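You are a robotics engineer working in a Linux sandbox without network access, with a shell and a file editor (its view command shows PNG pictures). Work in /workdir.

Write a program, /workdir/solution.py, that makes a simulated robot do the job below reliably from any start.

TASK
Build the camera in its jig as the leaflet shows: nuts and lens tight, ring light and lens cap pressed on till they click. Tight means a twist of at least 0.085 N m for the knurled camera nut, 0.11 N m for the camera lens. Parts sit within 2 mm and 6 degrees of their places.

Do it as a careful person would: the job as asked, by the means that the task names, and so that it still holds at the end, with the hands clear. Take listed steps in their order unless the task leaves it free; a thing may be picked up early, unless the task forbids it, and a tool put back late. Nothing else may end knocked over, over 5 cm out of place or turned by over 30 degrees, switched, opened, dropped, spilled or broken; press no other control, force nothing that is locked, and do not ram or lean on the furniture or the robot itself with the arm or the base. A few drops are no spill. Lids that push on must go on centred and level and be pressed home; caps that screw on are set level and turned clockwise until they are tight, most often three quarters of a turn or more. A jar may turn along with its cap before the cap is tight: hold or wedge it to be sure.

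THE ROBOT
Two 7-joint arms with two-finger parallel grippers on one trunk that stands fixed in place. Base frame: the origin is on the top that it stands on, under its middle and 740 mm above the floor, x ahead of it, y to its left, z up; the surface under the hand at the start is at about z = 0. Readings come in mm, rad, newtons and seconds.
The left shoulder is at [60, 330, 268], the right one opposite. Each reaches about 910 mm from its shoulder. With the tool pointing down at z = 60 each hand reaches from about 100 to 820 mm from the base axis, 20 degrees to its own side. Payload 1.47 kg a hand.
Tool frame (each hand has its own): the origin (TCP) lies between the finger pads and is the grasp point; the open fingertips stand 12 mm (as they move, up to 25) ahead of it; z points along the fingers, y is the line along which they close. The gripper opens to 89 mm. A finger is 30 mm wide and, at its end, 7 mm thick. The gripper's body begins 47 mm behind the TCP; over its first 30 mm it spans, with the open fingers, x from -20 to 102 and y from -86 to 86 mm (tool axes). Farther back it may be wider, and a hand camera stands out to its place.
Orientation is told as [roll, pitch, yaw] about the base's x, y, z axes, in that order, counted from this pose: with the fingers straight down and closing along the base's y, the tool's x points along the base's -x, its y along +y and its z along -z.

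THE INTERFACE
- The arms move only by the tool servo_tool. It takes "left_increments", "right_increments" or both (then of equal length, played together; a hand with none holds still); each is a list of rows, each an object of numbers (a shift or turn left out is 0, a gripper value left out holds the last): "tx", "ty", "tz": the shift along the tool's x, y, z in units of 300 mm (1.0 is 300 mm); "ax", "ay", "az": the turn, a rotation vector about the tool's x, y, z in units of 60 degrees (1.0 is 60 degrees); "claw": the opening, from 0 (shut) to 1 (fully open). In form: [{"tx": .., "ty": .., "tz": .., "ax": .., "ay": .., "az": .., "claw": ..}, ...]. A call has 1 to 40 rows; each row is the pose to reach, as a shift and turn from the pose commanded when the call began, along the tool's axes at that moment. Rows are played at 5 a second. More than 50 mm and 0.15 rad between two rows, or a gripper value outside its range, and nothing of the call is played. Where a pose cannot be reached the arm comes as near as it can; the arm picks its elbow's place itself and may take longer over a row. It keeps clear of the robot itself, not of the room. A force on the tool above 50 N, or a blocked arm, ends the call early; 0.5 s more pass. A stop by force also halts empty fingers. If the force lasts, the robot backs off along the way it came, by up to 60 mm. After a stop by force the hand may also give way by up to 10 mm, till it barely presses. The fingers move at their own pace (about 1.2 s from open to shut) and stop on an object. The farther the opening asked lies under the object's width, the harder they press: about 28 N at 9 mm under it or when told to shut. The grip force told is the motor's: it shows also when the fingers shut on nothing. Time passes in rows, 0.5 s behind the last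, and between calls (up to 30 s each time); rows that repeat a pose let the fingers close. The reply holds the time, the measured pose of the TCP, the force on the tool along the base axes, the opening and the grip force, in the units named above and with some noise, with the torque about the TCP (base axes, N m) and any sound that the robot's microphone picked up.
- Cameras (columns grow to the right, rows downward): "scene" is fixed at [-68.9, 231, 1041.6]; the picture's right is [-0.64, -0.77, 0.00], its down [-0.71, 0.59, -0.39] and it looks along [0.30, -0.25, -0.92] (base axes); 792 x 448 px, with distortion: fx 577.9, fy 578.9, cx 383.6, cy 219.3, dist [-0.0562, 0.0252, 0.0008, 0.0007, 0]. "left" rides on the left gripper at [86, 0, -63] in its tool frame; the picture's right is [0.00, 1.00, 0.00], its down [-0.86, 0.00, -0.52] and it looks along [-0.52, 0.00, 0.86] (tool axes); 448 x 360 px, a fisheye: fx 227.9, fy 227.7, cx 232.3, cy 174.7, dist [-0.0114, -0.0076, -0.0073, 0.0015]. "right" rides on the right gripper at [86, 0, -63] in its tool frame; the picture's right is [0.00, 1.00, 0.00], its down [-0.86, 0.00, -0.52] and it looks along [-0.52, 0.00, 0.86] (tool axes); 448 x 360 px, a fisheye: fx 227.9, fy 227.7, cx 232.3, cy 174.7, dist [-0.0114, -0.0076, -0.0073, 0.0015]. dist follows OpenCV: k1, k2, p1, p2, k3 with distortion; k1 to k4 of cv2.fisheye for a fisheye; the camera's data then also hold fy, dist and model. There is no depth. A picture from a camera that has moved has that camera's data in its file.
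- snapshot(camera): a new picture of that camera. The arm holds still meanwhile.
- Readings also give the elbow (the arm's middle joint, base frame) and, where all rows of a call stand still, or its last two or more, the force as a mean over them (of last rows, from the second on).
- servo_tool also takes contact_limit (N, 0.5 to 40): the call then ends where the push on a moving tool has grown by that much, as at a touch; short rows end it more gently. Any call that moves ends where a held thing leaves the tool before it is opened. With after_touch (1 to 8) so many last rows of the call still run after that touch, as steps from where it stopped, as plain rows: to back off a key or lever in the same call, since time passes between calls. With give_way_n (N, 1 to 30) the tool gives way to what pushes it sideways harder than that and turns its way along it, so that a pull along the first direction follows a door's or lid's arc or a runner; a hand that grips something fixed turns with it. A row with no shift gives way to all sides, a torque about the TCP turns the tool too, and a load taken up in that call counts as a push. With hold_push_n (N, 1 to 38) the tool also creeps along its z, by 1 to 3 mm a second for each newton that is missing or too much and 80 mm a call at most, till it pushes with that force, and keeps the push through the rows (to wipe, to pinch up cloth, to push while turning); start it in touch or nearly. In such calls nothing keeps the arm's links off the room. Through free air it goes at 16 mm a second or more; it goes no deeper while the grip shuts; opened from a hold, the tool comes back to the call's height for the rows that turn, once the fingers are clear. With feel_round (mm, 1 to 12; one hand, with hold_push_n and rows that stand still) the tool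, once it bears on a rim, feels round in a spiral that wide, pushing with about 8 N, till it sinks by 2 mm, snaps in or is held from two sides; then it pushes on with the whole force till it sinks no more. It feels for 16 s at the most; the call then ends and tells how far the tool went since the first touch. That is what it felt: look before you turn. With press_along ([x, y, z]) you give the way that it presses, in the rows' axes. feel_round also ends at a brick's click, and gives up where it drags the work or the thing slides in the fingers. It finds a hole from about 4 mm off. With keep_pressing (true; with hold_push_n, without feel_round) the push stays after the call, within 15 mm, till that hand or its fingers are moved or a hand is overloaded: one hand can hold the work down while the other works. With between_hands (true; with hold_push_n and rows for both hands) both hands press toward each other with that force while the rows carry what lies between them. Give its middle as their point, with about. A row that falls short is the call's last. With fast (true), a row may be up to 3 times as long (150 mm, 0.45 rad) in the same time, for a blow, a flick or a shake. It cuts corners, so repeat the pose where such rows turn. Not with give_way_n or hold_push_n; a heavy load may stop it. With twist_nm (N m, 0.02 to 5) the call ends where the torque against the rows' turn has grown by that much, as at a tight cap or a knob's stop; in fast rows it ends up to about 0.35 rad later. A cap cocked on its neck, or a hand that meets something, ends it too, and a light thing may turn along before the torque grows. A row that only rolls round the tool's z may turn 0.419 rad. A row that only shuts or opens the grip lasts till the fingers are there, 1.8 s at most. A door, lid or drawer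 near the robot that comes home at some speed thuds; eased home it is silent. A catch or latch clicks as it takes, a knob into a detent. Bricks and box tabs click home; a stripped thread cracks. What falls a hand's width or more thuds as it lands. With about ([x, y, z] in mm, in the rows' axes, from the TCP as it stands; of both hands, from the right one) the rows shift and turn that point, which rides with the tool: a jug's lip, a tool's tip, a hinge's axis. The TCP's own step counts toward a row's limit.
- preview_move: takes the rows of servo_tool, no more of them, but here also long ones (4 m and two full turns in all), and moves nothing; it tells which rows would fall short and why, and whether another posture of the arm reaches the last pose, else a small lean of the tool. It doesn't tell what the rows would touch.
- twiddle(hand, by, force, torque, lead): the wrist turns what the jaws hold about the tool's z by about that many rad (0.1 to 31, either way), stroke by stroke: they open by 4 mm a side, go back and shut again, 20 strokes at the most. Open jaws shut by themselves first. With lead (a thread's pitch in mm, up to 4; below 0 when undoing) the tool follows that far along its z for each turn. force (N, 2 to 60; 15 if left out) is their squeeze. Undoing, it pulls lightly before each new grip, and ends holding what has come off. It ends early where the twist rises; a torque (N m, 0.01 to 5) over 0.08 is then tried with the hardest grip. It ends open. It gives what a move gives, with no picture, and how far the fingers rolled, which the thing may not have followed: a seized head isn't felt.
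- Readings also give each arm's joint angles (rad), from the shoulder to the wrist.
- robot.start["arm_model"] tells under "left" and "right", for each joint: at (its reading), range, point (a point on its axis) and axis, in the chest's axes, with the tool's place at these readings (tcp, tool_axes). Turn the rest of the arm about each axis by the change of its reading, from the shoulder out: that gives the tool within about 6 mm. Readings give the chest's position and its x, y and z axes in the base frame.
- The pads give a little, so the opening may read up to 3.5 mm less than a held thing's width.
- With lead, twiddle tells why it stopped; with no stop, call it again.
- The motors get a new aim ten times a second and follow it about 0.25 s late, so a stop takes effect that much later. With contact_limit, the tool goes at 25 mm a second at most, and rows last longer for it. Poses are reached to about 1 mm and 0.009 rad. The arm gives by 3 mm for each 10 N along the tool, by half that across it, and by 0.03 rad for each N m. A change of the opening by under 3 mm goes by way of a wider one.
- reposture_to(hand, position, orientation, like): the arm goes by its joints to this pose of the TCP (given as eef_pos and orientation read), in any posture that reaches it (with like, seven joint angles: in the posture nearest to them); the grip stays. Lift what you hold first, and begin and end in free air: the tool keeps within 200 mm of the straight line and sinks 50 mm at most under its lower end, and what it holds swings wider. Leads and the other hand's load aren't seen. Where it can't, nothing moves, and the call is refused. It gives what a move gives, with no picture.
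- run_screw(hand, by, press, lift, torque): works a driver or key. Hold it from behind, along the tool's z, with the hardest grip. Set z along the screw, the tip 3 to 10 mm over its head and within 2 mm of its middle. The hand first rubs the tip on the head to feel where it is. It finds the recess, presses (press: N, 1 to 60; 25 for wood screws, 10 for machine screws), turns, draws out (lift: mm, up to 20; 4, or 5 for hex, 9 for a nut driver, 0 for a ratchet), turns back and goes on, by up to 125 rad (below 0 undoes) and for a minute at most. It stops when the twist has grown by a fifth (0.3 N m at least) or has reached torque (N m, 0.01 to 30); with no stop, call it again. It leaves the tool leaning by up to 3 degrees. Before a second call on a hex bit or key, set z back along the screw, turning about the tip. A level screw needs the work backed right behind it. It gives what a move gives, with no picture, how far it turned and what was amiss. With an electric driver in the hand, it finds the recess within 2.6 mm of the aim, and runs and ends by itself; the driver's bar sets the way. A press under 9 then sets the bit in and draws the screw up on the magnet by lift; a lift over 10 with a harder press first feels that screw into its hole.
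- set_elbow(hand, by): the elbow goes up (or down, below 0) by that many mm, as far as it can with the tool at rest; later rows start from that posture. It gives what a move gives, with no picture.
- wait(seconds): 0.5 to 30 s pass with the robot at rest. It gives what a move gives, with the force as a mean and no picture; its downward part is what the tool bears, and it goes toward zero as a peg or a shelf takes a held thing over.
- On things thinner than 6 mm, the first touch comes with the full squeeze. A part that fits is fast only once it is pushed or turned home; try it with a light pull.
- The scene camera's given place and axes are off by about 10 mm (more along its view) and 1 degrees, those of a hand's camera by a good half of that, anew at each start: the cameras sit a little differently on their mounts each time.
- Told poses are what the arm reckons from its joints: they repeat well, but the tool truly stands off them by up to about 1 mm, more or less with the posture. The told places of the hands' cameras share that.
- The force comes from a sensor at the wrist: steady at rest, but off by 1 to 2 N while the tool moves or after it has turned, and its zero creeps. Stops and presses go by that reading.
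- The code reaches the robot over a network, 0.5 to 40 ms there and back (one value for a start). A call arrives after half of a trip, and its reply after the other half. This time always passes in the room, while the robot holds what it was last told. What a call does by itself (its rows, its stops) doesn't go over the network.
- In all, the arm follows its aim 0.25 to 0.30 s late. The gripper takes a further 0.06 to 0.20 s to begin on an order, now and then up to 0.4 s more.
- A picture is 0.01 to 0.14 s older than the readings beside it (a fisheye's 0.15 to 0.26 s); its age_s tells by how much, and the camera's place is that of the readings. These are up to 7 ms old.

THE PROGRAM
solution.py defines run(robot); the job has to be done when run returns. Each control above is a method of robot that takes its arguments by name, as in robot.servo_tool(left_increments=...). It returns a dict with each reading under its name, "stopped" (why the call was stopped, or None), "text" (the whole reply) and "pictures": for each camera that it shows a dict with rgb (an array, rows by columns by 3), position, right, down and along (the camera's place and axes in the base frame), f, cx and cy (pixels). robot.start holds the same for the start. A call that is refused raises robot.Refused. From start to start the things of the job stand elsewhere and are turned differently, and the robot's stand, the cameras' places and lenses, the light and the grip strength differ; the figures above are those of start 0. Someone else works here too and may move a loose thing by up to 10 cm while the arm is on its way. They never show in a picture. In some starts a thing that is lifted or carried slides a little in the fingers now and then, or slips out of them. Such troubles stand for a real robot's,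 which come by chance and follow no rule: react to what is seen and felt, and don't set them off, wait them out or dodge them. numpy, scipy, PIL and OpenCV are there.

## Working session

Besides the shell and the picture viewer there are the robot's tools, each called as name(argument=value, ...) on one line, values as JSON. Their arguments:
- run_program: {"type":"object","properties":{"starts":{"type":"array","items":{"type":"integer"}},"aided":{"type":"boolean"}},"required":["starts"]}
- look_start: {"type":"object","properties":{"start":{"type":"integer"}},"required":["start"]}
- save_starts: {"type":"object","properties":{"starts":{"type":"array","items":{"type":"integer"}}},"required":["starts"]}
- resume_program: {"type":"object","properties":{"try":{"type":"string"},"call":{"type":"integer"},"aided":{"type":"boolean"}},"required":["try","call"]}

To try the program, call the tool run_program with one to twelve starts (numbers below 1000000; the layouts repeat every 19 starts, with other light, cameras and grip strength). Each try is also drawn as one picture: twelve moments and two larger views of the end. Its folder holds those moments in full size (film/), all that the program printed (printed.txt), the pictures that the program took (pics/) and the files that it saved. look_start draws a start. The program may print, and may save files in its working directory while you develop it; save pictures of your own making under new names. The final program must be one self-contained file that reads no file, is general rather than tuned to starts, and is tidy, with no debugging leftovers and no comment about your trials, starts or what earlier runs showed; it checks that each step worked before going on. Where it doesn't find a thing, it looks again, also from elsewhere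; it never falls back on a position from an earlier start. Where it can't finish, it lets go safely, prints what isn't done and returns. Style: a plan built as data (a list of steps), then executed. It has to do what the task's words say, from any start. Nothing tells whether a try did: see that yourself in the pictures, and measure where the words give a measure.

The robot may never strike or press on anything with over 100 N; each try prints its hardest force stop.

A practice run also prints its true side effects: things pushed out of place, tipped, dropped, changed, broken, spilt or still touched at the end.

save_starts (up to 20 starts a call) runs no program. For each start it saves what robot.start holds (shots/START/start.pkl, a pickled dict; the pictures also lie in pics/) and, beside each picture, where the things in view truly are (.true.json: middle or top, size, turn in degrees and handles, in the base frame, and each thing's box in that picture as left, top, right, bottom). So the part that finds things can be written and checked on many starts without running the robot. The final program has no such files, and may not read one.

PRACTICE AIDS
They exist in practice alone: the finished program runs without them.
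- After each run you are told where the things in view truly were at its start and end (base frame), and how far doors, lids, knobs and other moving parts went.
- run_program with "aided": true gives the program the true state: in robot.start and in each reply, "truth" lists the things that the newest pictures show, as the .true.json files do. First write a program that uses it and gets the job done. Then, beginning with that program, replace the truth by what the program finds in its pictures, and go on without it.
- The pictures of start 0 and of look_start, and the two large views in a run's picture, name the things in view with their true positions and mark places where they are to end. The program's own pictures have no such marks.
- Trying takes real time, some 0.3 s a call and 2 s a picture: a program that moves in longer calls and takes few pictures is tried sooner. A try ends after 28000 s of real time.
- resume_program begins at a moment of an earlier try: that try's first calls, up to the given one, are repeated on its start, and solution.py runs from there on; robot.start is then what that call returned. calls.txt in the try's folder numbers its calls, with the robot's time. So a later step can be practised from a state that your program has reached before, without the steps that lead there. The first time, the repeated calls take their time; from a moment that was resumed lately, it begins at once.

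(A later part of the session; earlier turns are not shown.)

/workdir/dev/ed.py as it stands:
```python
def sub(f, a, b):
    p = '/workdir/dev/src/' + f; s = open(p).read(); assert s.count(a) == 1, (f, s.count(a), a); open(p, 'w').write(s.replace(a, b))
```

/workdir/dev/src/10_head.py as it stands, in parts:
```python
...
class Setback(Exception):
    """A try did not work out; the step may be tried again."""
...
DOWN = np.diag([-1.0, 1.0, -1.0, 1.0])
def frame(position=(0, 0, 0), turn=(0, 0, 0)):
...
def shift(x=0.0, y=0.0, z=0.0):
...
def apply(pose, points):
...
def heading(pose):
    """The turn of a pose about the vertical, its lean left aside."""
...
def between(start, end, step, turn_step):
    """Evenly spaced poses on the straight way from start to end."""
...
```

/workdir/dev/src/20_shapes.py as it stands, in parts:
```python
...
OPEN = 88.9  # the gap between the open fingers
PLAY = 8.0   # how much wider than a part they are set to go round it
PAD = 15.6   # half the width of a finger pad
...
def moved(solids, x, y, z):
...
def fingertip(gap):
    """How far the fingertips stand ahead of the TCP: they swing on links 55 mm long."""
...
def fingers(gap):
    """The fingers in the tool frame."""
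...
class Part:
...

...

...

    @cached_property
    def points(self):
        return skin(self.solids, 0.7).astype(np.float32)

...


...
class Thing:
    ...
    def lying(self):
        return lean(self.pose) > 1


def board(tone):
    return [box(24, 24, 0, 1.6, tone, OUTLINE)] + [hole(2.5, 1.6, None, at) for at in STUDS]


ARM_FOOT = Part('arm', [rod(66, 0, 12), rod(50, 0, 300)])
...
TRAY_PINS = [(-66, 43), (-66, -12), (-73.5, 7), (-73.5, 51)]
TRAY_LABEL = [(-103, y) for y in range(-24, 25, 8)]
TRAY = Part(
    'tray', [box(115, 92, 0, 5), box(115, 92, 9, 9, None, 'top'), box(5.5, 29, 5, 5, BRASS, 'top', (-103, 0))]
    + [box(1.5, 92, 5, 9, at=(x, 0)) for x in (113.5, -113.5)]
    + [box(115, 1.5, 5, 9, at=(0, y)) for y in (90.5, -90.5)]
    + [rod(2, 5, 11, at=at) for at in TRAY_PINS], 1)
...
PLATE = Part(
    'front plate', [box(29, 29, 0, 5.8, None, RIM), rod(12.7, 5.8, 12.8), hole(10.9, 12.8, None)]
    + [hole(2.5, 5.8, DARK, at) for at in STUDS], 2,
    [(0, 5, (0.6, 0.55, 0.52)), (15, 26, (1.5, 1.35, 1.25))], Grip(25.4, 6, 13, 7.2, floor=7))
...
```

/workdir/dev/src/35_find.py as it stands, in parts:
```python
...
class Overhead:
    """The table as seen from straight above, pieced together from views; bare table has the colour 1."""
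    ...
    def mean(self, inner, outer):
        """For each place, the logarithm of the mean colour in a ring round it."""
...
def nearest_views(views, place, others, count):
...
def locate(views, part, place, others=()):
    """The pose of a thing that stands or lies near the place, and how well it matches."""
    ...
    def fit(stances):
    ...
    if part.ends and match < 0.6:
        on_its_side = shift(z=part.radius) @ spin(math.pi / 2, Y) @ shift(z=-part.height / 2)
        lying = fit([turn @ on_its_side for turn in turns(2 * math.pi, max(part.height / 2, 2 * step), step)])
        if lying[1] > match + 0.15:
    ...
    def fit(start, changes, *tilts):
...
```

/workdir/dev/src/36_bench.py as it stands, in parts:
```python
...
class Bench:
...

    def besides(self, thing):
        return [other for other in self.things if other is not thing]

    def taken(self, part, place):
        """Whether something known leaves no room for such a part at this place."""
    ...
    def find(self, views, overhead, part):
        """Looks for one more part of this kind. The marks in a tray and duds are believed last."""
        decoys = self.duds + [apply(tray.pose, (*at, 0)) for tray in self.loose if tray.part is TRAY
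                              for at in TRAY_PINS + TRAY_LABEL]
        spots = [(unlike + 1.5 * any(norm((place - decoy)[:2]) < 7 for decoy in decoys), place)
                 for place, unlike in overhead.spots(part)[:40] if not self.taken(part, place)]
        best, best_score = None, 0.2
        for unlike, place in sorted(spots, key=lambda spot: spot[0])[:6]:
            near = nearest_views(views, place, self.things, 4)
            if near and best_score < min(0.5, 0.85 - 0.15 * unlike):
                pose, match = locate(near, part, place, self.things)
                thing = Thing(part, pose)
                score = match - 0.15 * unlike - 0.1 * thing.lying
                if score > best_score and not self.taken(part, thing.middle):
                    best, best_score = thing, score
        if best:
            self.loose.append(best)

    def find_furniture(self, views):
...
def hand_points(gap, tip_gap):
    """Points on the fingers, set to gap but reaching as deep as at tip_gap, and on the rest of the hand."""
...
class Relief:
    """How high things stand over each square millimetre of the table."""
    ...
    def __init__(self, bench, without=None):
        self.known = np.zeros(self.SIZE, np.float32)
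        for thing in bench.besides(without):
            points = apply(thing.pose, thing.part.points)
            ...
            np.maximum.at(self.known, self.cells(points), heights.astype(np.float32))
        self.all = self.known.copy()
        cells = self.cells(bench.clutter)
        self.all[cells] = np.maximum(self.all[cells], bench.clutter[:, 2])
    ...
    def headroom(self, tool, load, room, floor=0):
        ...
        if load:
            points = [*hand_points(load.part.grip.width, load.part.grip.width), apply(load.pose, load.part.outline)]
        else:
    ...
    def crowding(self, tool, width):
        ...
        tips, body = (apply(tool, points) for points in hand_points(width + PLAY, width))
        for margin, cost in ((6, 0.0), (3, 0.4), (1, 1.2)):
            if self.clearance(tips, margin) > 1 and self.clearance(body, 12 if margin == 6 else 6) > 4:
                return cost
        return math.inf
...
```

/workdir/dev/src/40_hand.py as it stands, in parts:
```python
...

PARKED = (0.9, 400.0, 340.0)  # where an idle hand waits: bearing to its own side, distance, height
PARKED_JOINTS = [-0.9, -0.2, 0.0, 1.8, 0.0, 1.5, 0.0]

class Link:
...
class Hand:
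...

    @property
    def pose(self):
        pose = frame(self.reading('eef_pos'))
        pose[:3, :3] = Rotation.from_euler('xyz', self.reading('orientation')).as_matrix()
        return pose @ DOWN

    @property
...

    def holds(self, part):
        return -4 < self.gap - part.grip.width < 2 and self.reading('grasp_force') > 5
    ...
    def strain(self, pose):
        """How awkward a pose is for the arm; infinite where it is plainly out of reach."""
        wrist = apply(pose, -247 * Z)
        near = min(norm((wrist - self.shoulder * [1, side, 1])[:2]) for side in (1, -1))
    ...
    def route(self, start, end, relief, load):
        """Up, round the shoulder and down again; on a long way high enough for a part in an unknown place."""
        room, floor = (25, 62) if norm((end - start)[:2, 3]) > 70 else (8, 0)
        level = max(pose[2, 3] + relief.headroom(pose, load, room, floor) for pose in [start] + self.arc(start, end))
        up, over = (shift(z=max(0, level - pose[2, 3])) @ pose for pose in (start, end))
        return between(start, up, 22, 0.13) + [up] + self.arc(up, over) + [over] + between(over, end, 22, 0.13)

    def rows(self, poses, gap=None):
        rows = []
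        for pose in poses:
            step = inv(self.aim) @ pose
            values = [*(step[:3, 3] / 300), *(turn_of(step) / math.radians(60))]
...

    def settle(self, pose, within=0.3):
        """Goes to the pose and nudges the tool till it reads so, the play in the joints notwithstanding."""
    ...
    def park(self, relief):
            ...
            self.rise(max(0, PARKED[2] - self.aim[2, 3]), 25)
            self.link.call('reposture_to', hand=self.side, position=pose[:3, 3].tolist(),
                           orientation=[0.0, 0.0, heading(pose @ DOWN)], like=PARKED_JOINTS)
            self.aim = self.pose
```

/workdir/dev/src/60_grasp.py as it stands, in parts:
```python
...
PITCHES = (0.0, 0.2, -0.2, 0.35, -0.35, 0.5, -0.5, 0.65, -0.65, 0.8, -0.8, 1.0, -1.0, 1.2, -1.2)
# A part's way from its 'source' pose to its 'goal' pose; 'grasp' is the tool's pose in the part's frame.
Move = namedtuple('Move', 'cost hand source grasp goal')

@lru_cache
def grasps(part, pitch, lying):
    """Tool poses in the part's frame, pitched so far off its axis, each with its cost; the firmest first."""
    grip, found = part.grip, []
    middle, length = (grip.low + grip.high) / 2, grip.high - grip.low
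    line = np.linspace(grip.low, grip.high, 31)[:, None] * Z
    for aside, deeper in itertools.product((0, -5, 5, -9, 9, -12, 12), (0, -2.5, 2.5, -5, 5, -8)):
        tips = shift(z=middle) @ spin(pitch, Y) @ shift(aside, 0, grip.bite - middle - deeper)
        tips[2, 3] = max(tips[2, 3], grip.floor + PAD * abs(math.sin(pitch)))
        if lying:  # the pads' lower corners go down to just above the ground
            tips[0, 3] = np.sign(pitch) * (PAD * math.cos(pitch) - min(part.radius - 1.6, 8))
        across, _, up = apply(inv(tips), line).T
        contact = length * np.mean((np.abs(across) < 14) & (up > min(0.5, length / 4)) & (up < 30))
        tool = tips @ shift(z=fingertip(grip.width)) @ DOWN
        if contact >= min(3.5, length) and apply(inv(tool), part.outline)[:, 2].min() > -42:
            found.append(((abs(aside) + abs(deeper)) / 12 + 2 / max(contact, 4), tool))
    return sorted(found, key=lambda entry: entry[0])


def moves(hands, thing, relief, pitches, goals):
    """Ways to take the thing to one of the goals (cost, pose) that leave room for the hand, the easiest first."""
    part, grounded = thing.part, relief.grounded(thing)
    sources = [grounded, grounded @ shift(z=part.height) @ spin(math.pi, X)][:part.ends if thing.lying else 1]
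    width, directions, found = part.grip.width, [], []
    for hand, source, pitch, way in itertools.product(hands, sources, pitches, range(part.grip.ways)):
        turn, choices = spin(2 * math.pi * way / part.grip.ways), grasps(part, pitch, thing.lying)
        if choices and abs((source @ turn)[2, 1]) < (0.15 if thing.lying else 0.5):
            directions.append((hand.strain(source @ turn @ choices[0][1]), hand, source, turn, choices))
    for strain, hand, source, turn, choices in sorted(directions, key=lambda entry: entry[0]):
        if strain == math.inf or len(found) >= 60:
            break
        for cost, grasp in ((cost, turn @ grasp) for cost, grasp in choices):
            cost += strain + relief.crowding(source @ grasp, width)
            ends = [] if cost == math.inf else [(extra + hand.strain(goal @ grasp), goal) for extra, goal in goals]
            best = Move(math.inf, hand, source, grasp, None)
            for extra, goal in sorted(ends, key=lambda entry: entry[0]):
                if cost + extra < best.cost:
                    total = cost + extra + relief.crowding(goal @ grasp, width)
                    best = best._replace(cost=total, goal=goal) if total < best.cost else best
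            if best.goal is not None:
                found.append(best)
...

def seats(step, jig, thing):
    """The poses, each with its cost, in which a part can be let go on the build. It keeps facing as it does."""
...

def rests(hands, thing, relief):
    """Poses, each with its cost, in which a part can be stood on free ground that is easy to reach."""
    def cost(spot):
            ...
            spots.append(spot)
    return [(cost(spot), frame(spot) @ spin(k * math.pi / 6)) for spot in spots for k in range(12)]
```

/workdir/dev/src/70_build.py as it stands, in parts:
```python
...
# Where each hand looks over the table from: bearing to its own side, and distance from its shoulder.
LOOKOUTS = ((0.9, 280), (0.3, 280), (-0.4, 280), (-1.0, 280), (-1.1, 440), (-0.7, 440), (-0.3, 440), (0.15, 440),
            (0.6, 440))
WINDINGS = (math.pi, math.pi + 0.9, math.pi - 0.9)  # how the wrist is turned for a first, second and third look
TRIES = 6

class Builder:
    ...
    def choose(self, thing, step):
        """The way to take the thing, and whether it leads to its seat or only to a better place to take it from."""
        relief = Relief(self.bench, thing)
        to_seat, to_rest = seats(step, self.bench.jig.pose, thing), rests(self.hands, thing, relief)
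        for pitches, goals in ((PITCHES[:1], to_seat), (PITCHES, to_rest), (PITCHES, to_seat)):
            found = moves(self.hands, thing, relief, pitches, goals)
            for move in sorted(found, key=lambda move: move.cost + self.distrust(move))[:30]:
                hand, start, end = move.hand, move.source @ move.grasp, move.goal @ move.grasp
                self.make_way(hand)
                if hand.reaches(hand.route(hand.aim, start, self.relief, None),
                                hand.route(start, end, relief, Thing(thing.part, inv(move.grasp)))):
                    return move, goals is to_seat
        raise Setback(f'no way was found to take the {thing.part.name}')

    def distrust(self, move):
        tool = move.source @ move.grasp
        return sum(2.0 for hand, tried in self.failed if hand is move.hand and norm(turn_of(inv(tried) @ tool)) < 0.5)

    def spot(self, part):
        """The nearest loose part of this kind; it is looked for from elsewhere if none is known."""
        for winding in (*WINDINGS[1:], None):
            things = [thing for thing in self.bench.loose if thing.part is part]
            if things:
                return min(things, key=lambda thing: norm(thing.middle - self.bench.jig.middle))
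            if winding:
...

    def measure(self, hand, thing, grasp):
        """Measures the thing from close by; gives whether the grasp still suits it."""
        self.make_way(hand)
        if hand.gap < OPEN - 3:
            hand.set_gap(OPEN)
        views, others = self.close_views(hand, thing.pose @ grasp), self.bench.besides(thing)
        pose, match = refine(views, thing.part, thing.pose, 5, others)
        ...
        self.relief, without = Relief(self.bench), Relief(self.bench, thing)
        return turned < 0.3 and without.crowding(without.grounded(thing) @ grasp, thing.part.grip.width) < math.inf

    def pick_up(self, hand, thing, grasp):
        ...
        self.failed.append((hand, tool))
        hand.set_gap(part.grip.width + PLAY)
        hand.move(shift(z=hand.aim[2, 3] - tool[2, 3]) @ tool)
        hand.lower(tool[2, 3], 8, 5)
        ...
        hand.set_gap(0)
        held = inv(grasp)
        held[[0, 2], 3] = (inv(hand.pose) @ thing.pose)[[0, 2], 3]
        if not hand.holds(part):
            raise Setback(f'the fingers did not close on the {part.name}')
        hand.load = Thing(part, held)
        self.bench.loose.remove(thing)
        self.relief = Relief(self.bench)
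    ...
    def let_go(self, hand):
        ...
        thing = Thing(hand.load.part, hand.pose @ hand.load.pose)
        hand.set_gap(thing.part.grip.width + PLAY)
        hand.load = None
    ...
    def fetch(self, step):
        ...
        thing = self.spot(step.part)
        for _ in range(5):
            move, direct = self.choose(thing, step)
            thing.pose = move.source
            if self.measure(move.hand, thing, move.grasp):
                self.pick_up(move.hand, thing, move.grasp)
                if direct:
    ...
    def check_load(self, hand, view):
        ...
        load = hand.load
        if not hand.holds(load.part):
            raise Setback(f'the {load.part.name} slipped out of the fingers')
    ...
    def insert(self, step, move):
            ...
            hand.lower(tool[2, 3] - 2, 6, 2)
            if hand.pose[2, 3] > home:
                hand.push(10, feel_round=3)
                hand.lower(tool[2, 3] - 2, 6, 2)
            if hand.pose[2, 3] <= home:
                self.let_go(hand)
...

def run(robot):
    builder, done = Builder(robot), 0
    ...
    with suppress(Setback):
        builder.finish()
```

View /workdir/pics/a.png

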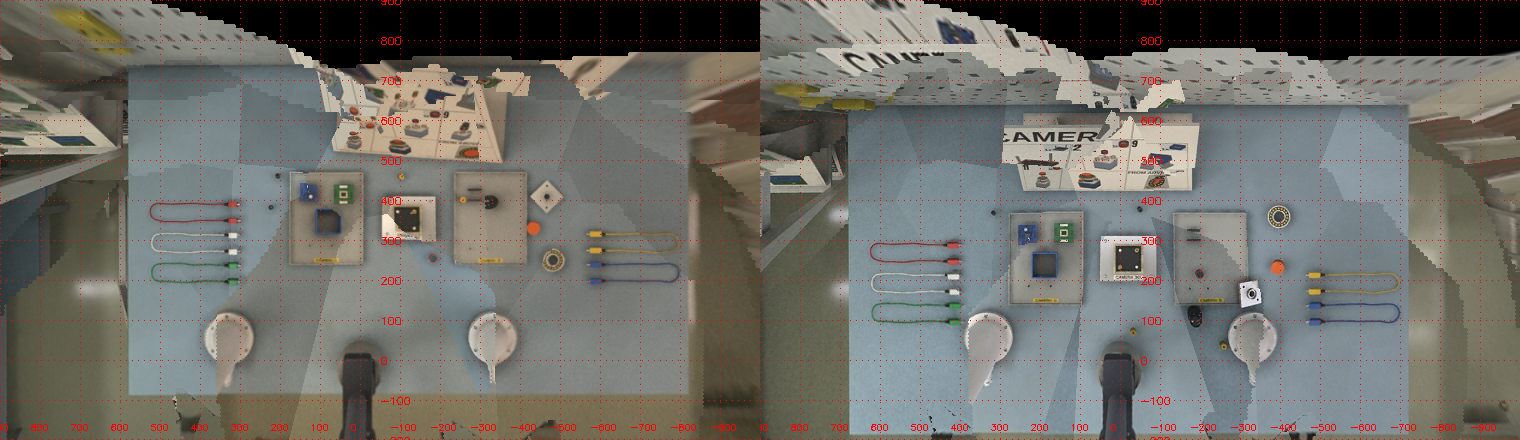

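```bash
cd /workdir/dev; cp -r src src_025; cat > tmp.py <<'EOF'
exec(open('/workdir/dev/ed.py').read())
# --- room
sub('40_hand.py', "PARKED = (0.9, 400.0, 340.0)", "PARKED = (0.7, 320.0, 340.0)")
sub('40_hand.py', "PARKED_JOINTS = [-0.9, -0.2, 0.0, 1.8, 0.0, 1.5, 0.0]", "PARKED_JOINTS = [-0.7, -0.5, 0.0, 2.1, 0.0, 1.5, 0.0]")
sub('70_build.py', """LOOKOUTS = ((0.9, 280), (0.3, 280), (-0.4, 280), (-1.0, 280), (-1.1, 440), (-0.7, 440), (-0.3, 440), (0.15, 440),
            (0.6, 440))""", """LOOKOUTS = ((0.9, 280), (0.3, 280), (-0.4, 280), (-1.0, 280), (-1.1, 430), (-0.7, 430), (-0.3, 425), (0.1, 420),
            (0.45, 400))""")
sub('70_build.py', "TRIES = 6", "TRIES = 10")
sub('40_hand.py', """            self.link.call('reposture_to', hand=self.side, position=pose[:3, 3].tolist(),
                           orientation=[0.0, 0.0, heading(pose @ DOWN)], like=PARKED_JOINTS)
            self.aim = self.pose
""", """            reply = self.link.call('reposture_to', hand=self.side, position=pose[:3, 3].tolist(),
                                   orientation=[0.0, 0.0, heading(pose @ DOWN)], like=PARKED_JOINTS)
            self.aim = self.pose
            if reply['stopped']:
                raise Setback(f'the {self.side} arm was stopped: {reply["stopped"]}')
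""")
sub('36_bench.py', """        self.all = self.known.copy()
""", """        self.wall = bench.jig.pose[0, 3] + 360  # the back of the bench
        self.all = self.known.copy()
""")
sub('36_bench.py', """        for margin, cost in ((6, 0.0), (3, 0.4), (1, 1.2)):
            if self.clearance(tips, margin) > 1 and self.clearance(body, 12 if margin == 6 else 6) > 4:
""", """        for margin, cost in ((6, 0.0), (3, 0.4), (1, 1.2)) if body[:, 0].max() < self.wall else ():
            if self.clearance(tips, margin) > 1 and self.clearance(body, 12 if margin == 6 else 6) > 4:
""")
# --- route
sub('40_hand.py', '''        """Up, round the shoulder and down again; on a long way high enough for a part in an unknown place."""
        room, floor = (25, 62) if norm((end - start)[:2, 3]) > 70 else (8, 0)
        level = max(pose[2, 3] + relief.headroom(pose, load, room, floor) for pose in [start] + self.arc(start, end))
        up, over = (shift(z=max(0, level - pose[2, 3])) @ pose for pose in (start, end))
        return between(start, up, 22, 0.13) + [up] + self.arc(up, over) + [over] + between(over, end, 22, 0.13)
''', '''        """Up, round the shoulder and down again; on a long way high enough for a part in an unknown place."""
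        room, floor = (25, 62) if norm((end - start)[:2, 3]) > 70 else (8, 0)
        way = [start] + self.arc(start, end)
        needed = np.array([pose[2, 3] + relief.headroom(pose, load, room, floor) for pose in way])
        apart = np.abs(np.subtract.outer(*[np.arange(len(way))] * 2))
        ramps = (needed - 20 * np.maximum(apart - 2, 0)).max(1)
        heights = np.minimum(np.maximum.accumulate(ramps), np.maximum.accumulate(ramps[::-1])[::-1])
        way = [shift(z=max(0, height - pose[2, 3])) @ pose for height, pose in zip(heights, way)]
        return between(start, way[0], 22, 0.13) + way + [way[-1]] + between(way[-1], end, 22, 0.13)
''')
# --- finder
sub('36_bench.py', '''        """Looks for one more part of this kind. The marks in a tray and duds are believed last."""
        decoys = self.duds + [apply(tray.pose, (*at, 0)) for tray in self.loose if tray.part is TRAY
                              for at in TRAY_PINS + TRAY_LABEL]
        spots = [(unlike + 1.5 * any(norm((place - decoy)[:2]) < 7 for decoy in decoys), place)
                 for place, unlike in overhead.spots(part)[:40] if not self.taken(part, place)]
        best, best_score = None, 0.2
        for unlike, place in sorted(spots, key=lambda spot: spot[0])[:6]:
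            near = nearest_views(views, place, self.things, 4)
            if near and best_score < min(0.5, 0.85 - 0.15 * unlike):
                pose, match = locate(near, part, place, self.things)
                thing = Thing(part, pose)
                score = match - 0.15 * unlike - 0.1 * thing.lying
                if score > best_score and not self.taken(part, thing.middle):
                    best, best_score = thing, score
        if best:
            self.loose.append(best)
''', '''        """Looks for one more part of this kind."""
        spots = [(0.15 * unlike + self.doubt(part, place), place)
                 for place, unlike in overhead.spots(part)[:40] if not self.taken(part, place)]
        best, best_score = None, -0.15
        for doubt, place in sorted(spots, key=lambda spot: spot[0])[:12]:
            near = nearest_views(views, place, self.things, 4)
            if near and best_score < min(0.35, 0.85 - doubt):
                pose, match = locate(near, part, place, self.things)
                thing = Thing(part, pose)
                score = match - doubt - 0.15 * thing.lying
                if match > 0.42 and score > best_score and not self.taken(part, thing.middle):
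                    best, best_score = thing, score
        if best:
            self.loose.append(best)

    def doubt(self, part, place):
        """What speaks against a part at this place: its distance, duds, and look-alikes that are known there."""
        decoys = [self.clutter] + [apply(tray.pose, [(*at, 0) for at in TRAY_PINS + TRAY_LABEL])
                                   for tray in self.loose if tray.part is TRAY]
        decoy = part.radius < 12 and (norm((np.vstack(decoys) - place)[:, :2], axis=1) < 6).any()
        duds = sum(norm((place - dud)[:2]) < 10 for dud in self.duds)
        return norm(place - self.jig.middle) / 2000 + 0.2 * (decoy + duds)
''')
EOF
python3 tmp.py; (python3 tc.py 023_start4 023_start7 023_start9 025_start0 025_start1 025_start2 025_start3 025_start5 > /tmp/c1.txt 2>&1 &  python3 tc.py 025_start6 025_start8 025_start10 025_start12 025_start13 025_start14 025_start16 > /tmp/c2.txt 2>&1; wait); cat /tmp/c1.txt /tmp/c2.txt
```

```text
Still running in the background as job /tmp/bash_jobs.1000/02040a728aa6 (pid 5362).
```

```bash
ls /tmp/bash_jobs.1000/02040a728aa6; cat /tmp/bash_jobs.1000/02040a728aa6/{rc,stdout,stderr}; echo ---; cat /tmp/c1.txt /tmp/c2.txt; pgrep -af tc.py; cd /workdir/dev; diff -rq src src_025
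```

```text
pid
rc
stderr
stdout
waiter
0
023_start4 | 77 | 25s | missing | []
023_start4 | 498 | 12s | missing | []
023_start4 | 570 | 12s | missing | []
023_start7 | 77 | 24s | missing | []
023_start7 | 192 | 20s | missing | []
023_start7 | 289 | 20s | missing | []
023_start7 | 386 | 19s | missing | []
023_start7 | 678 | 12s | missing | []
023_start9 | 77 | 29s | missing | []
023_start9 | 259 | 38s | missing | [] | front plate [ 327.36 -183.34    3.59] err [ 18.36 162.66  -8.41] lean 0/7 | infrared filter [168.87  17.57   8.21] err [-158.13  201.57   -2.79] lean 90/0 | nut [ 254.28 -246.67    3.93] err [-156.72  150.33   -4.07] lean 90/0
025_start0 | 79 | 34s | missing | []
025_start0 | 280 | 29s | missing | []
025_start0 | 322 | 27s | missing | []
025_start0 | 364 | 29s | missing | []
025_start0 | 406 | 29s | missing | []
025_start0 | 448 | 30s | missing | ['front plate']
025_start0 | 490 | 26s | missing | []
025_start0 | 532 | 30s | missing | []
025_start1 | 77 | 27s | missing | []
025_start2 | 79 | 25s | missing | [] | spacer [271.5   73.36  13.91] err [0.5  1.36 5.91] lean 0/0
025_start2 | 505 | 12s | missing | []
025_start3 | 77 | 43s | missing | [] | front plate [ 168.27 -316.43    8.8 ] err [-2.73  2.57 -6.2 ] lean 0/17
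025_start5 | 77 | 33s | missing | []
025_start6 | 77 | 34s | missing | []
025_start6 | 505 | 17s | missing | []
025_start8 | 77 | 28s | missing | []
025_start10 | 79 | 24s | missing | []
025_start10 | 138 | 28s | missing | []
025_start10 | 318 | 20s | missing | []
025_start12 | 77 | 24s | missing | []
025_start12 | 253 | 18s | missing | []
025_start12 | 503 | 12s | missing | []
025_start12 | 543 | 14s | missing | []
025_start12 | 587 | 14s | missing | []
025_start12 | 627 | 12s | missing | []
025_start12 | 671 | 12s | missing | []
025_start13 | 77 | 26s | missing | []
025_start14 | 80 | 29s | missing | []
025_start16 | 77 | 27s | missing | []
025_start16 | 255 | 18s | missing | []
025_start16 | 370 | 15s | missing | []
025_start16 | 659 | 10s | missing | []
---
023_start4 | 77 | 25s | missing | []
023_start4 | 498 | 12s | missing | []
023_start4 | 570 | 12s | missing | []
023_start7 | 77 | 24s | missing | []
023_start7 | 192 | 20s | missing | []
023_start7 | 289 | 20s | missing | []
023_start7 | 386 | 19s | missing | []
023_start7 | 678 | 12s | missing | []
023_start9 | 77 | 29s | missing | []
023_start9 | 259 | 38s | missing | [] | front plate [ 327.36 -183.34    3.59] err [ 18.36 162.66  -8.41] lean 0/7 | infrared filter [168.87  17.57   8.21] err [-158.13  201.57   -2.79] lean 90/0 | nut [ 254.28 -246.67    3.93] err [-156.72  150.33   -4.07] lean 90/0
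025_start0 | 79 | 34s | missing | []
025_start0 | 280 | 29s | missing | []
025_start0 | 322 | 27s | missing | []
025_start0 | 364 | 29s | missing | []
025_start0 | 406 | 29s | missing | []
025_start0 | 448 | 30s | missing | ['front plate']
025_start0 | 490 | 26s | missing | []
025_start0 | 532 | 30s | missing | []
025_start1 | 77 | 27s | missing | []
025_start2 | 79 | 25s | missing | [] | spacer [271.5   73.36  13.91] err [0.5  1.36 5.91] lean 0/0
025_start2 | 505 | 12s | missing | []
025_start3 | 77 | 43s | missing | [] | front plate [ 168.27 -316.43    8.8 ] err [-2.73  2.57 -6.2 ] lean 0/17
025_start5 | 77 | 33s | missing | []
025_start6 | 77 | 34s | missing | []
025_start6 | 505 | 17s | missing | []
025_start8 | 77 | 28s | missing | []
025_start10 | 79 | 24s | missing | []
025_start10 | 138 | 28s | missing | []
025_start10 | 318 | 20s | missing | []
025_start12 | 77 | 24s | missing | []
025_start12 | 253 | 18s | missing | []
025_start12 | 503 | 12s | missing | []
025_start12 | 543 | 14s | missing | []
025_start12 | 587 | 14s | missing | []
025_start12 | 627 | 12s | missing | []
025_start12 | 671 | 12s | missing | []
025_start13 | 77 | 26s | missing | []
025_start14 | 80 | 29s | missing | []
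025_start16 | 77 | 27s | missing | []
025_start16 | 255 | 18s | missing | []
025_start16 | 370 | 15s | missing | []
025_start16 | 659 | 10s | missing | []
Files src/36_bench.py and src_025/36_bench.py differ
Files src/40_hand.py and src_025/40_hand.py differ
Files src/70_build.py and src_025/70_build.py differ
```

```bash
cd /workdir/dev; cat > tmp.py <<'EOF'
exec(open('/workdir/dev/tc.py').read().split("if __name__")[0])
_loc=locate
def locate(views,part,place,others=()):
    r=_loc(views,part,place,others)
    if part is PLATE: print('  ',place,p6(r[0]),round(r[1],2),[v.n for v in views])
    return r
_sp=Overhead.spots
def spots(self,part):
    r=_sp(self,part)
    if part is PLATE: print([(p[:2].tolist(),round(float(u),2)) for p,u in r[:25]])
    return r
Overhead.spots=spots
check('023_start9',[259],True); check('025_start0',[448])
EOF
python3 tmp.py
```

```text
[([308.0, -346.0], 0.61), ([428.0, 238.0], 0.72), ([430.0, 152.0], 0.73), ([404.0, 152.0], 0.76), ([402.0, 242.0], 0.77), ([276.0, 438.0], 0.79), ([426.0, -184.0], 0.84), ([282.0, -322.0], 0.84), ([402.0, -184.0], 0.85), ([336.0, -322.0], 0.85), ([316.0, 438.0], 0.87), ([414.0, 8.0], 1.04), ([422.0, -248.0], 1.05), ([332.0, -186.0], 1.09), ([648.0, -40.0], 1.09), ([54.0, 2.0], 1.17), ([640.0, 28.0], 1.24), ([378.0, 0.0], 1.34), ([318.0, -508.0], 1.35), ([390.0, 438.0], 1.4), ([352.0, 438.0], 1.4), ([278.0, -508.0], 1.47), ([332.0, -40.0], 1.48), ([624.0, 54.0], 1.52), ([242.0, 438.0], 1.53)]
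   [414.   8.   0.] [399.16  -2.35   2.76   0.    -0.    31.22] 0.21 [233, 253, 251, 231]
   [430. 152.   0.] [427.82 144.3   -3.66 -11.59  16.4   26.4 ] 0.29 [227, 251, 235, 253]
   [404. 152.   0.] [413.57 143.1    1.13 -21.19  -1.57  90.53] 0.21 [227, 251, 253, 235]
   [ 402. -184.    0.] [ 412.6  -193.02    2.      3.73   11.67  162.52] 0.28 [247, 231, 255, 233]
   [ 426. -184.    0.] [ 415.53 -193.97    8.39   -0.     -0.    169.67] 0.2 [247, 255, 233, 253]
   [428. 238.   0.] [428.03 244.94  -2.79   0.    -0.    36.17] 0.28 [227, 235, 225, 237]
   [ 332. -186.    0.] [ 327.36 -183.34   -2.81   -0.      0.    125.63] 0.81 [231, 247, 249, 233]
023_start9 | 259 | 37s | missing | [] | shell [160.01 -64.61  15.91] err [ 0.01  0.39 -1.09] lean 0/0 | front plate [ 327.36 -183.34    3.59] err [ 18.36 162.66  -8.41] lean 0/7 | ring light [ 428.29 -248.3     9.24] err [ 0.29  0.7  -1.76] lean 0/0 | lens [ 222.83 -268.15   24.01] err [ 0.83 -0.15 -0.99] lean 0/0 | lens cap [ 181.37 -210.27    4.47] err [-0.63 -0.27 -1.53] lean 0/0 | infrared filter [168.87  17.57   8.21] err [-158.13  201.57   -2.79] lean 90/0 | nut [ 411.75 -397.54    6.91] err [ 0.75 -0.54 -1.09] lean 0/0 | nut [ 254.28 -246.67    3.93] err [-156.72  150.33   -4.07] lean 90/0
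[([430.0, 328.0], 0.72), ([404.0, 326.0], 0.76), ([430.0, 240.0], 0.76), ([404.0, 240.0], 0.77), ([482.0, -174.0], 0.79), ([438.0, -98.0], 0.8), ([276.0, 538.0], 0.85), ([412.0, -98.0], 0.86), ([482.0, -228.0], 0.93), ([316.0, 538.0], 0.94), ([510.0, -200.0], 1.02), ([526.0, -628.0], 1.12), ([648.0, 184.0], 1.13), ([386.0, 188.0], 1.16), ([338.0, 8.0], 1.16), ([196.0, -64.0], 1.17), ([54.0, -2.0], 1.22), ([390.0, 538.0], 1.31), ([352.0, 538.0], 1.33), ([316.0, -410.0], 1.34), ([376.0, 106.0], 1.37), ([276.0, -410.0], 1.41), ([202.0, 538.0], 1.42), ([242.0, 538.0], 1.44), ([332.0, 58.0], 1.59)]
   [404. 240.   0.] [414.58 228.66   0.79  18.2   15.63 159.02] 0.2 [416, 414, 424, 426]
   [430. 240.   0.] [414.25 229.81   0.19  15.55   3.8  100.89] 0.18 [416, 424, 426, 422]
   [338.   8.   0.] [328.56  24.98   3.46   7.97  -9.64  75.39] 0.29 [422, 440, 438, 418]
   [438. -98.   0.] [436.64 -90.97   0.49   0.     0.    65.04] 0.16 [422, 442, 436, 444]
   [412. -98.   0.] [419.36 -83.73   1.9    0.     0.    -1.61] 0.2 [422, 442, 436, 420]
   [386. 188.   0.] [391.78 183.55  -0.29  -0.    -0.    33.59] 0.14 [416, 440, 424, 414]
   [430. 328.   0.] [422.23 338.74   4.61  -0.     0.    92.11] 0.2 [414, 426, 416, 424]
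   [404. 326.   0.] [413.61 338.94   0.93  10.9   -6.8   -4.17] 0.26 [414, 426, 416, 424]
   [ 482. -174.    0.] [ 497.76 -175.06    1.86    0.     -0.    169.83] 0.3 [444, 442, 436, 420]
   [196. -64.   0.] [208.59 -67.54   3.59 -23.54  -2.36  70.47] 0.39 [418, 420, 438, 422]
   [250.   8.   0.] [251.74   6.68  -7.72   0.    -0.   155.74] 0.25 [418, 438, 420, 422]
   [ 482. -228.    0.] [ 494.9  -216.33   -1.75   -5.08   -4.35   28.69] 0.35 [436, 444, 442, 446]
025_start0 | 448 | 30s | missing | ['front plate']
```

```bash
cd /workdir/dev; cat > tmp.py <<'EOF'
exec(open('/workdir/dev/ed.py').read())
sub('36_bench.py', "key=lambda spot: spot[0])[:12]:", "key=lambda spot: spot[0]):")
sub('36_bench.py', "overhead.spots(part)[:40] if", "overhead.spots(part)[:30] if")
sub('36_bench.py', '''    def besides(self, thing):
        return [other for other in self.things if other is not thing]
''', '''    def screens(self, thing=None):
        """The other things that are high enough to hide this one."""
        return [other for other in self.things if other is not thing and other.part is not TRAY]
''')
sub('36_bench.py', """            near = nearest_views(views, place, self.things, 4)
            if near and best_score < min(0.35, 0.85 - doubt):
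                pose, match = locate(near, part, place, self.things)
""", """            near = nearest_views(views, place, self.screens(), 4)
            if near and best_score < min(0.35, 0.85 - doubt):
                pose, match = locate(near, part, place, self.screens())
""")
sub('36_bench.py', "for thing in bench.besides(without):", "for thing in (thing for thing in bench.things if thing is not without):")
sub('70_build.py', "self.bench.besides(thing)", "self.bench.screens(thing)")

# --- reach margins, escape, posture
sub('40_hand.py', '''    def settle(self, pose, within=0.3):''', '''    def escape(self, height):
        """Goes up; slantwise, away from the shoulder, where the arm would be in its own way."""
        outward = (self.aim[:3, 3] - self.shoulder) * [1, 1, 0]
        for slant in (0.0, 0.2, 0.5, 1.0):
            way = between(self.aim, frame(height * (Z + slant * outward / norm(outward))) @ self.aim, 15, 0.13)
            if self.reaches(way):
                return self.follow(way)

    def settle(self, pose, within=0.3):''')
sub('70_build.py', '''        relief = Relief(self.bench, thing)
        to_seat, to_rest = seats(step, self.bench.jig.pose, thing), rests(self.hands, thing, relief)
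        for pitches, goals in ((PITCHES[:1], to_seat), (PITCHES, to_rest), (PITCHES, to_seat)):
            found = moves(self.hands, thing, relief, pitches, goals)
            for move in sorted(found, key=lambda move: move.cost + self.distrust(move))[:30]:
                hand, start, end = move.hand, move.source @ move.grasp, move.goal @ move.grasp
                self.make_way(hand)
                if hand.reaches(hand.route(hand.aim, start, self.relief, None),
                                hand.route(start, end, relief, Thing(thing.part, inv(move.grasp)))):
                    return move, goals is to_seat
        raise Setback(f'no way was found to take the {thing.part.name}')
''', '''        relief = Relief(self.bench, thing)
        to_seat, to_rest = seats(step, self.bench.jig.pose, thing), rests(self.hands, thing, relief)
        options = [(PITCHES[:1], to_seat), (PITCHES, to_rest), (PITCHES, to_seat)]
        if thing.lying:
            options.append((PITCHES + (math.pi / 2, -math.pi / 2), rests(self.hands, thing, relief, thing.pose)))
        for margin, (pitches, goals) in itertools.product((6, 0), options):
            found = moves(self.hands, thing, relief, pitches, goals)
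            for move in sorted(found, key=lambda move: move.cost + self.distrust(move))[:30]:
                if self.feasible(move, thing, relief, margin):
                    return move, goals is to_seat
        self.bench.duds.append(thing.middle)
        raise Setback(f'no way was found to take the {thing.part.name}')

    def feasible(self, move, thing, relief, margin):
        """Whether the arm can make the move, even with the thing nearer to its shoulder by the margin."""
        hand, start, end = move.hand, move.source @ move.grasp, move.goal @ move.grasp
        inward = (hand.shoulder - apply(start, -WRIST * Z)) * [1, 1, 0]
        start = frame(margin * inward / norm(inward)) @ start
        self.make_way(hand)
        return hand.reaches(hand.route(hand.aim, start, self.relief, None),
                            hand.route(start, end, relief, Thing(thing.part, inv(move.grasp))))
''')
sub('40_hand.py', "wrist = apply(pose, -247 * Z)", "wrist = apply(pose, -WRIST * Z)")
sub('40_hand.py', "PARKED_JOINTS =", "WRIST = 247.0  # how far the wrist lies behind the TCP\nPARKED_JOINTS =")
sub('70_build.py', '''    def measure(self, hand, thing, grasp):
        """Measures the thing from close by; gives whether the grasp still suits it."""
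        self.make_way(hand)
''', '''    def measure(self, move, thing):
        """Measures the thing from close by; gives whether the move still suits it."""
        hand, grasp = move.hand, move.grasp
        self.make_way(hand)
''')
sub('70_build.py', '''        return turned < 0.3 and without.crowding(without.grounded(thing) @ grasp, thing.part.grip.width) < math.inf
''', '''        return (turned < 0.3 and without.crowding(without.grounded(thing) @ grasp, thing.part.grip.width) < math.inf
                and self.feasible(move._replace(source=pose), thing, without, 0))
''')
sub('70_build.py', '''        for _ in range(5):
            move, direct = self.choose(thing, step)
            thing.pose = move.source
            if self.measure(move.hand, thing, move.grasp):
''', '''        for _ in range(7):
            for hand in self.hands:
                if hand.wound_up:
                    hand.park(self.relief)
            move, direct = self.choose(thing, step)
            thing.pose = move.source
            if self.measure(move, thing):
''')
sub('40_hand.py', '''    def holds(self, part):''', '''    @property
    def wound_up(self):
        """Whether the elbow has swung far out to one side, which leaves the joints little range."""
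        return abs(self.reading('joint angles')[2]) > 1.3

    def holds(self, part):''')
sub('70_build.py', '''            if hand.pose[2, 3] > home:
                hand.push(10, feel_round=3)
                hand.lower(tool[2, 3] - 2, 6, 2)
''', '''            if home < hand.pose[2, 3] < tool[2, 3] + depth - 3:
                hand.push(10)
            if home < hand.pose[2, 3]:
                hand.push(10, feel_round=3)
                hand.lower(tool[2, 3] - 2, 6, 2)
''')
EOF
python3 tmp.py; sed -n '/def recover/,$p' src/70_build.py | head -5
```

```text
    def recover(self):
        """Frees the hands; gives whether a part was still held and now stands in a known place."""
        rested = False
        for hand in self.hands:
            if hand.load and hand.holds(hand.load.part):
```

```bash
cd /workdir/dev; cat > tmp.py <<'EOF'
exec(open('/workdir/dev/ed.py').read())
sub('20_shapes.py', '''    @cached_property
    def points(self):''', '''    @property
    def on_its_side(self):
        return shift(z=self.radius) @ spin(math.pi / 2, Y) @ shift(z=-self.height / 2)

    def width(self, grasp):
        """Its width between the fingers of a tool that has this pose in its frame."""
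        return self.height if abs(grasp[2, 1]) > 0.7 else self.grip.width

    @cached_property
    def points(self):''')
sub('20_shapes.py', '''        return lean(self.pose) > 1
''', '''        return lean(self.pose) > 1

    @property
    def width(self):
        """Of a load, which is posed in the tool frame: its width between the fingers."""
        return self.part.width(inv(self.pose))
''')
sub('35_find.py', """        on_its_side = shift(z=part.radius) @ spin(math.pi / 2, Y) @ shift(z=-part.height / 2)
        lying = fit([turn @ on_its_side for""", """        lying = fit([turn @ part.on_its_side for""")
sub('36_bench.py', "hand_points(load.part.grip.width, load.part.grip.width)", "hand_points(load.width, load.width)")
sub('40_hand.py', '''    def holds(self, part):
        return -4 < self.gap - part.grip.width < 2 and''', '''    def holds(self, load):
        return -4 < self.gap - load.width < 2 and''')
s = open('src/60_grasp.py').read()
a, b = s.index('@lru_cache'), s.index('def seats')
s = s[:a] + '''@lru_cache
def grasps(part, pitch, lying):
    """Tool poses in the part's frame, pitched so far off its axis, each with its cost; the firmest first."""
    grip, found = part.grip, []
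    middle, length = (grip.low + grip.high) / 2, grip.high - grip.low
    line = np.linspace(grip.low, grip.high, 31)[:, None] * Z
    sinks = (min(part.radius - 1.6, 8), 3.5) if lying else (0,)  # how far the pads reach under a lying part's axis
    for aside, deeper, sink in itertools.product(ASIDES, (0, -2.5, 2.5, -5, 5, -8), sinks):
        tips = shift(z=middle) @ spin(pitch, Y) @ shift(aside, 0, grip.bite - middle - deeper)
        tips[2, 3] = max(tips[2, 3], grip.floor + PAD * abs(math.sin(pitch)))
        if lying:
            tips[0, 3] = np.sign(pitch) * (PAD * math.cos(pitch) - sink)
        across, _, up = apply(inv(tips), line).T
        contact = length * np.mean((np.abs(across) < 14) & (up > min(0.5, length / 4)) & (up < 30))
        tool = tips @ shift(z=fingertip(grip.width)) @ DOWN
        if contact >= min(3.5, length) and apply(inv(tool), part.outline)[:, 2].min() > -42:
            found.append(((abs(aside) + abs(deeper)) / 12 + 2 / max(contact, 4) + (sink < sinks[0]), tool))
    return sorted(found, key=lambda entry: entry[0])


def end_grasps(part, pitch):
    """The same for a lying part that is taken by its two ends."""
    return [(abs(aside) / 12 + air / 8, shift(z=part.height / 2) @ spin(pitch, Y) @ spin(math.pi / 2)
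             @ shift(aside, 0, air - part.radius + fingertip(part.height)) @ DOWN)
            for air in (2, part.radius - 1) for aside in ASIDES]


def moves(hands, thing, relief, pitches, goals):
    """Ways to take the thing to one of the goals (cost, pose) that leave room for the hand, the easiest first."""
    part, grounded = thing.part, relief.grounded(thing)
    sources = [grounded, grounded @ shift(z=part.height) @ spin(math.pi, X)][:part.ends if thing.lying else 1]
    directions, found = [], []
    for hand, source, pitch, way in itertools.product(hands, sources, pitches, range(part.grip.ways)):
        choices = end_grasps(part, pitch) if pitches is BY_THE_ENDS else grasps(part, pitch, thing.lying)
        turn = spin(2 * math.pi * way / part.grip.ways)
        if choices and abs((source @ turn)[2, 1]) < (0.15 if thing.lying else 0.5):
            directions.append((hand.strain(source @ turn @ choices[0][1]), hand, source, turn, choices))
    for strain, hand, source, turn, choices in sorted(directions, key=lambda entry: entry[0]):
        if strain == math.inf or len(found) >= 60:
            break
        for cost, grasp in ((cost, turn @ grasp) for cost, grasp in choices):
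            cost += strain + relief.crowding(source @ grasp, part.width(grasp))
            ends = [] if cost == math.inf else [(extra + hand.strain(goal @ grasp), goal) for extra, goal in goals]
            best = Move(math.inf, hand, source, grasp, None)
            for extra, goal in sorted(ends, key=lambda entry: entry[0]):
                if cost + extra < best.cost:
                    total = cost + extra + relief.crowding(goal @ grasp, part.width(grasp))
                    best = best._replace(cost=total, goal=goal) if total < best.cost else best
            if best.goal is not None:
                found.append(best)
                break
    return sorted(found, key=lambda move: move.cost)


''' + s[b:]
open('src/60_grasp.py', 'w').write(s)
sub('60_grasp.py', "# A part's way from", """BY_THE_ENDS = (math.pi / 2, -math.pi / 2)
ASIDES = (0, -5, 5, -9, 9, -12, 12)  # how far the pads may be set off a part's middle
# A part's way from""")
sub('60_grasp.py', '''def rests(hands, thing, relief):
    """Poses, each with its cost, in which a part can be stood on free ground that is easy to reach."""''',
'''def rests(hands, thing, relief, lying=False):
    """Poses, each with its cost, in which a part can be stood or laid on free ground that is easy to reach."""''')
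sub('60_grasp.py', "    return [(cost(spot), frame(spot) @ spin(k * math.pi / 6)) for spot in spots for k in range(12)]",
"""    stances = [thing.part.on_its_side @ spin(roll) for roll in (0, math.pi)] if lying else [np.eye(4)]
    return [(cost(spot), frame(spot) @ spin(k * math.pi / 6) @ stance)
            for spot in spots for k in range(12) for stance in stances]""")
sub('70_build.py', "options.append((PITCHES + (math.pi / 2, -math.pi / 2), rests(self.hands, thing, relief, thing.pose)))",
    "options.append((BY_THE_ENDS, rests(self.hands, thing, relief, lying=True)))")
sub('70_build.py', "@ grasp, thing.part.grip.width) < math.inf", "@ grasp, thing.part.width(grasp)) < math.inf")
sub('70_build.py', '''        hand.set_gap(part.grip.width + PLAY)
        hand.move(shift''', '''        hand.set_gap(part.width(grasp) + PLAY)
        hand.move(shift''')
sub('70_build.py', '''        held = inv(grasp)
        held[[0, 2], 3] = (inv(hand.pose) @ thing.pose)[[0, 2], 3]
        if not hand.holds(part):
            raise Setback(f'the fingers did not close on the {part.name}')
        hand.load = Thing(part, held)
''', '''        load = Thing(part, inv(grasp))
        load.pose[[0, 2], 3] = (inv(hand.pose) @ thing.pose)[[0, 2], 3]
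        if not hand.holds(load):
            raise Setback(f'the fingers did not close on the {part.name}')
        hand.load = load
''')
sub('70_build.py', "hand.set_gap(thing.part.grip.width + PLAY)", "hand.set_gap(hand.load.width + PLAY)")
sub('70_build.py', "if not hand.holds(load.part):", "if not hand.holds(load):")
s = open('src/70_build.py').read()
a, b = s.index('    def recover(self):'), s.index('def run(robot):')
s = s[:a] + '''    def free_hands(self):
        """Puts down what is held and raises the hands; gives whether a part was held and is in a known place now."""
        rested = False
        for hand in self.hands:
            if hand.load and hand.holds(hand.load):
                self.rest_load(hand)
                rested = True
            elif hand.load or hand.gap < OPEN - 3:
                hand.load = None
                hand.set_gap(min(OPEN, hand.gap + PLAY))
                hand.escape(max(5, self.relief.headroom(hand.aim, None, 9)))
                hand.set_gap(OPEN)
        return rested

    def rest_load(self, hand):
        """Puts the load on free ground or, if none is in reach, on what lies under it."""
        load, grasp = hand.load, inv(hand.load.pose)
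        hand.escape(max(5, self.relief.headroom(hand.aim, load, 25, 62)))
        thing = Thing(load.part, hand.pose @ load.pose)
        goals = rests([hand], thing, self.relief, lying=load.width != load.part.grip.width)
        costs = [cost + hand.strain(goal @ grasp) + self.relief.crowding(goal @ grasp, load.width)
                 for cost, goal in goals]
        for index in np.argsort(costs)[:12]:
            goal = goals[index][1]
            if costs[index] < math.inf and hand.reaches(hand.route(hand.aim, goal @ grasp, self.relief, load)):
                return self.put_down(hand, goal)
        with suppress(Setback):
            hand.lower(10, 5, 3)
        self.let_go(hand)
        raise Setback(f'no free place for the {load.part.name} was in reach')

    def persist(self, action, remedy):
        """Carries out the action; after a setback it applies the remedy and tries again."""
        for attempt in range(1, TRIES + 1):
            try:
                if attempt > 1:
                    remedy()
                return action()
            except Setback as setback:
                if attempt == TRIES:
                    raise
                print(f'Trying again: {setback}.')

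    def start_afresh(self):
        if not self.free_hands():
            self.chart(self.survey(WINDINGS[0]))

    def carry_out(self, step):
        def bring():
            move = self.fetch(step)
            return move, self.insert(step, move)

        def make_fast():
            self.withdraw(hand)
            if isinstance(step.finish, Thread):
                self.screw(hand, step, seat)
            elif isinstance(step.finish, Click) and self.link.clicks == clicks:
                self.press(hand, step, seat, clicks)
            self.inspect(hand, step.part, seat @ facing, [Thing(below, offset @ jig.pose)])

        self.failed, self.bench.duds, clicks = [], [], self.link.clicks
        move, offset = self.persist(bring, self.start_afresh)
        hand, jig = move.hand, self.bench.jig
        below, seat = jig.part, offset @ jig.pose @ shift(*step.at, step.seat)
        facing = spin(heading(inv(jig.pose) @ move.goal))
        jig.part = replace(below, solids=below.solids + moved(step.part.solids, *step.at, step.seat))
        self.waiting.remove(step.part)
        make_fast()

    def clear_away(self):
        """Ends with the hands empty and away from the work."""
        if self.relief:
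            self.free_hands()
        for hand in self.hands:
            hand.park(self.relief)


''' + s[b:]
open('src/70_build.py', 'w').write(s)
sub('70_build.py', "        builder.finish()", "        builder.persist(builder.clear_away, lambda: None)")
EOF
python3 tmp.py; ./build.sh; python3 -c "import ast;ast.parse(open('/workdir/solution.py').read())"; cat t11.py | head -60
```

```text
exec(open('/workdir/dev/off.py').read())
class FakeRobot:
    class Refused(Exception): pass
    def __init__(self): self.start = pickle.load(open('/workdir/shots/0/start.pkl', 'rb'))
V = views('022_start13', 'survey')[:18]; b = Builder(FakeRobot())
b.bench.jig = Thing(JIG, shift(355, -20)); b.bench.chart(V, b.waiting)
print([t for t in truths(13) if 'spacer' in t['name']])
th = [t for t in b.bench.loose if t.lying and t.part.grip][0]; print(p6(th.pose), th.pose[:3, 2], th.middle)
jig = b.bench.jig
for step in PLAN[:3]:
    if step.part is SPACER:
        for flip in (0, 1):
            relief = Relief(b.bench, th); t0 = time.time()
            found = moves(b.hands, th, relief, PITCHES, seats(step, jig.pose, th)); print(step.at, 'flip', flip, len(found), round(time.time() - t0, 1))
            for m in found[:5]:
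                print('   cost %.1f' % m.cost, m.hand.side, 'wind %.1f>%.1f' % (m.hand.polar(m.source @ m.grasp)[3], m.hand.polar(m.goal @ m.grasp)[3]), 'tilt %.2f>%.2f' % (lean(m.source @ m.grasp @ DOWN), lean(m.goal @ m.grasp @ DOWN)), 'crowd', relief.crowding(relief.grounded(th) @ m.grasp, 12), relief.crowding(m.goal @ m.grasp, 12), 'tip', apply(m.grasp, fingertip(12) * Z).round(1), m.goal[:3, 3].round(), 'dir', (m.goal @ m.grasp)[:3, 2])
            th.pose = th.pose @ shift(z=16) @ spin(math.pi, X)
    jig.part = replace(jig.part, solids=jig.part.solids + moved(step.part.solids, *step.at, step.seat))
relief = Relief(b.bench, th); pose = relief.grounded(th); print(p6(pose), [p6(t.pose)[:2] for t in b.bench.loose if t.part is TRAY])
for pitch in (0.8, 1.0, 1.2):
    for c, g in grasps(SPACER, pitch, True)[:40:4]:
        tool = pose @ spin(math.pi) @ g
        tips, body = (apply(tool, p) for p in hand_points(20, 12))
        print(pitch, '%.2f' % c, apply(g, fingertip(12) * Z), tool[:3, 2], 'low %.1f' % tips[:, 2].min(), 'y', tips[tips[:, 2] < 9, 1].min().round(), tips[tips[:, 2] < 9, 1].max().round(), [round(relief.clearance(tips, m), 1) for m in (1, 3)], round(relief.clearance(body, 6), 1))
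```

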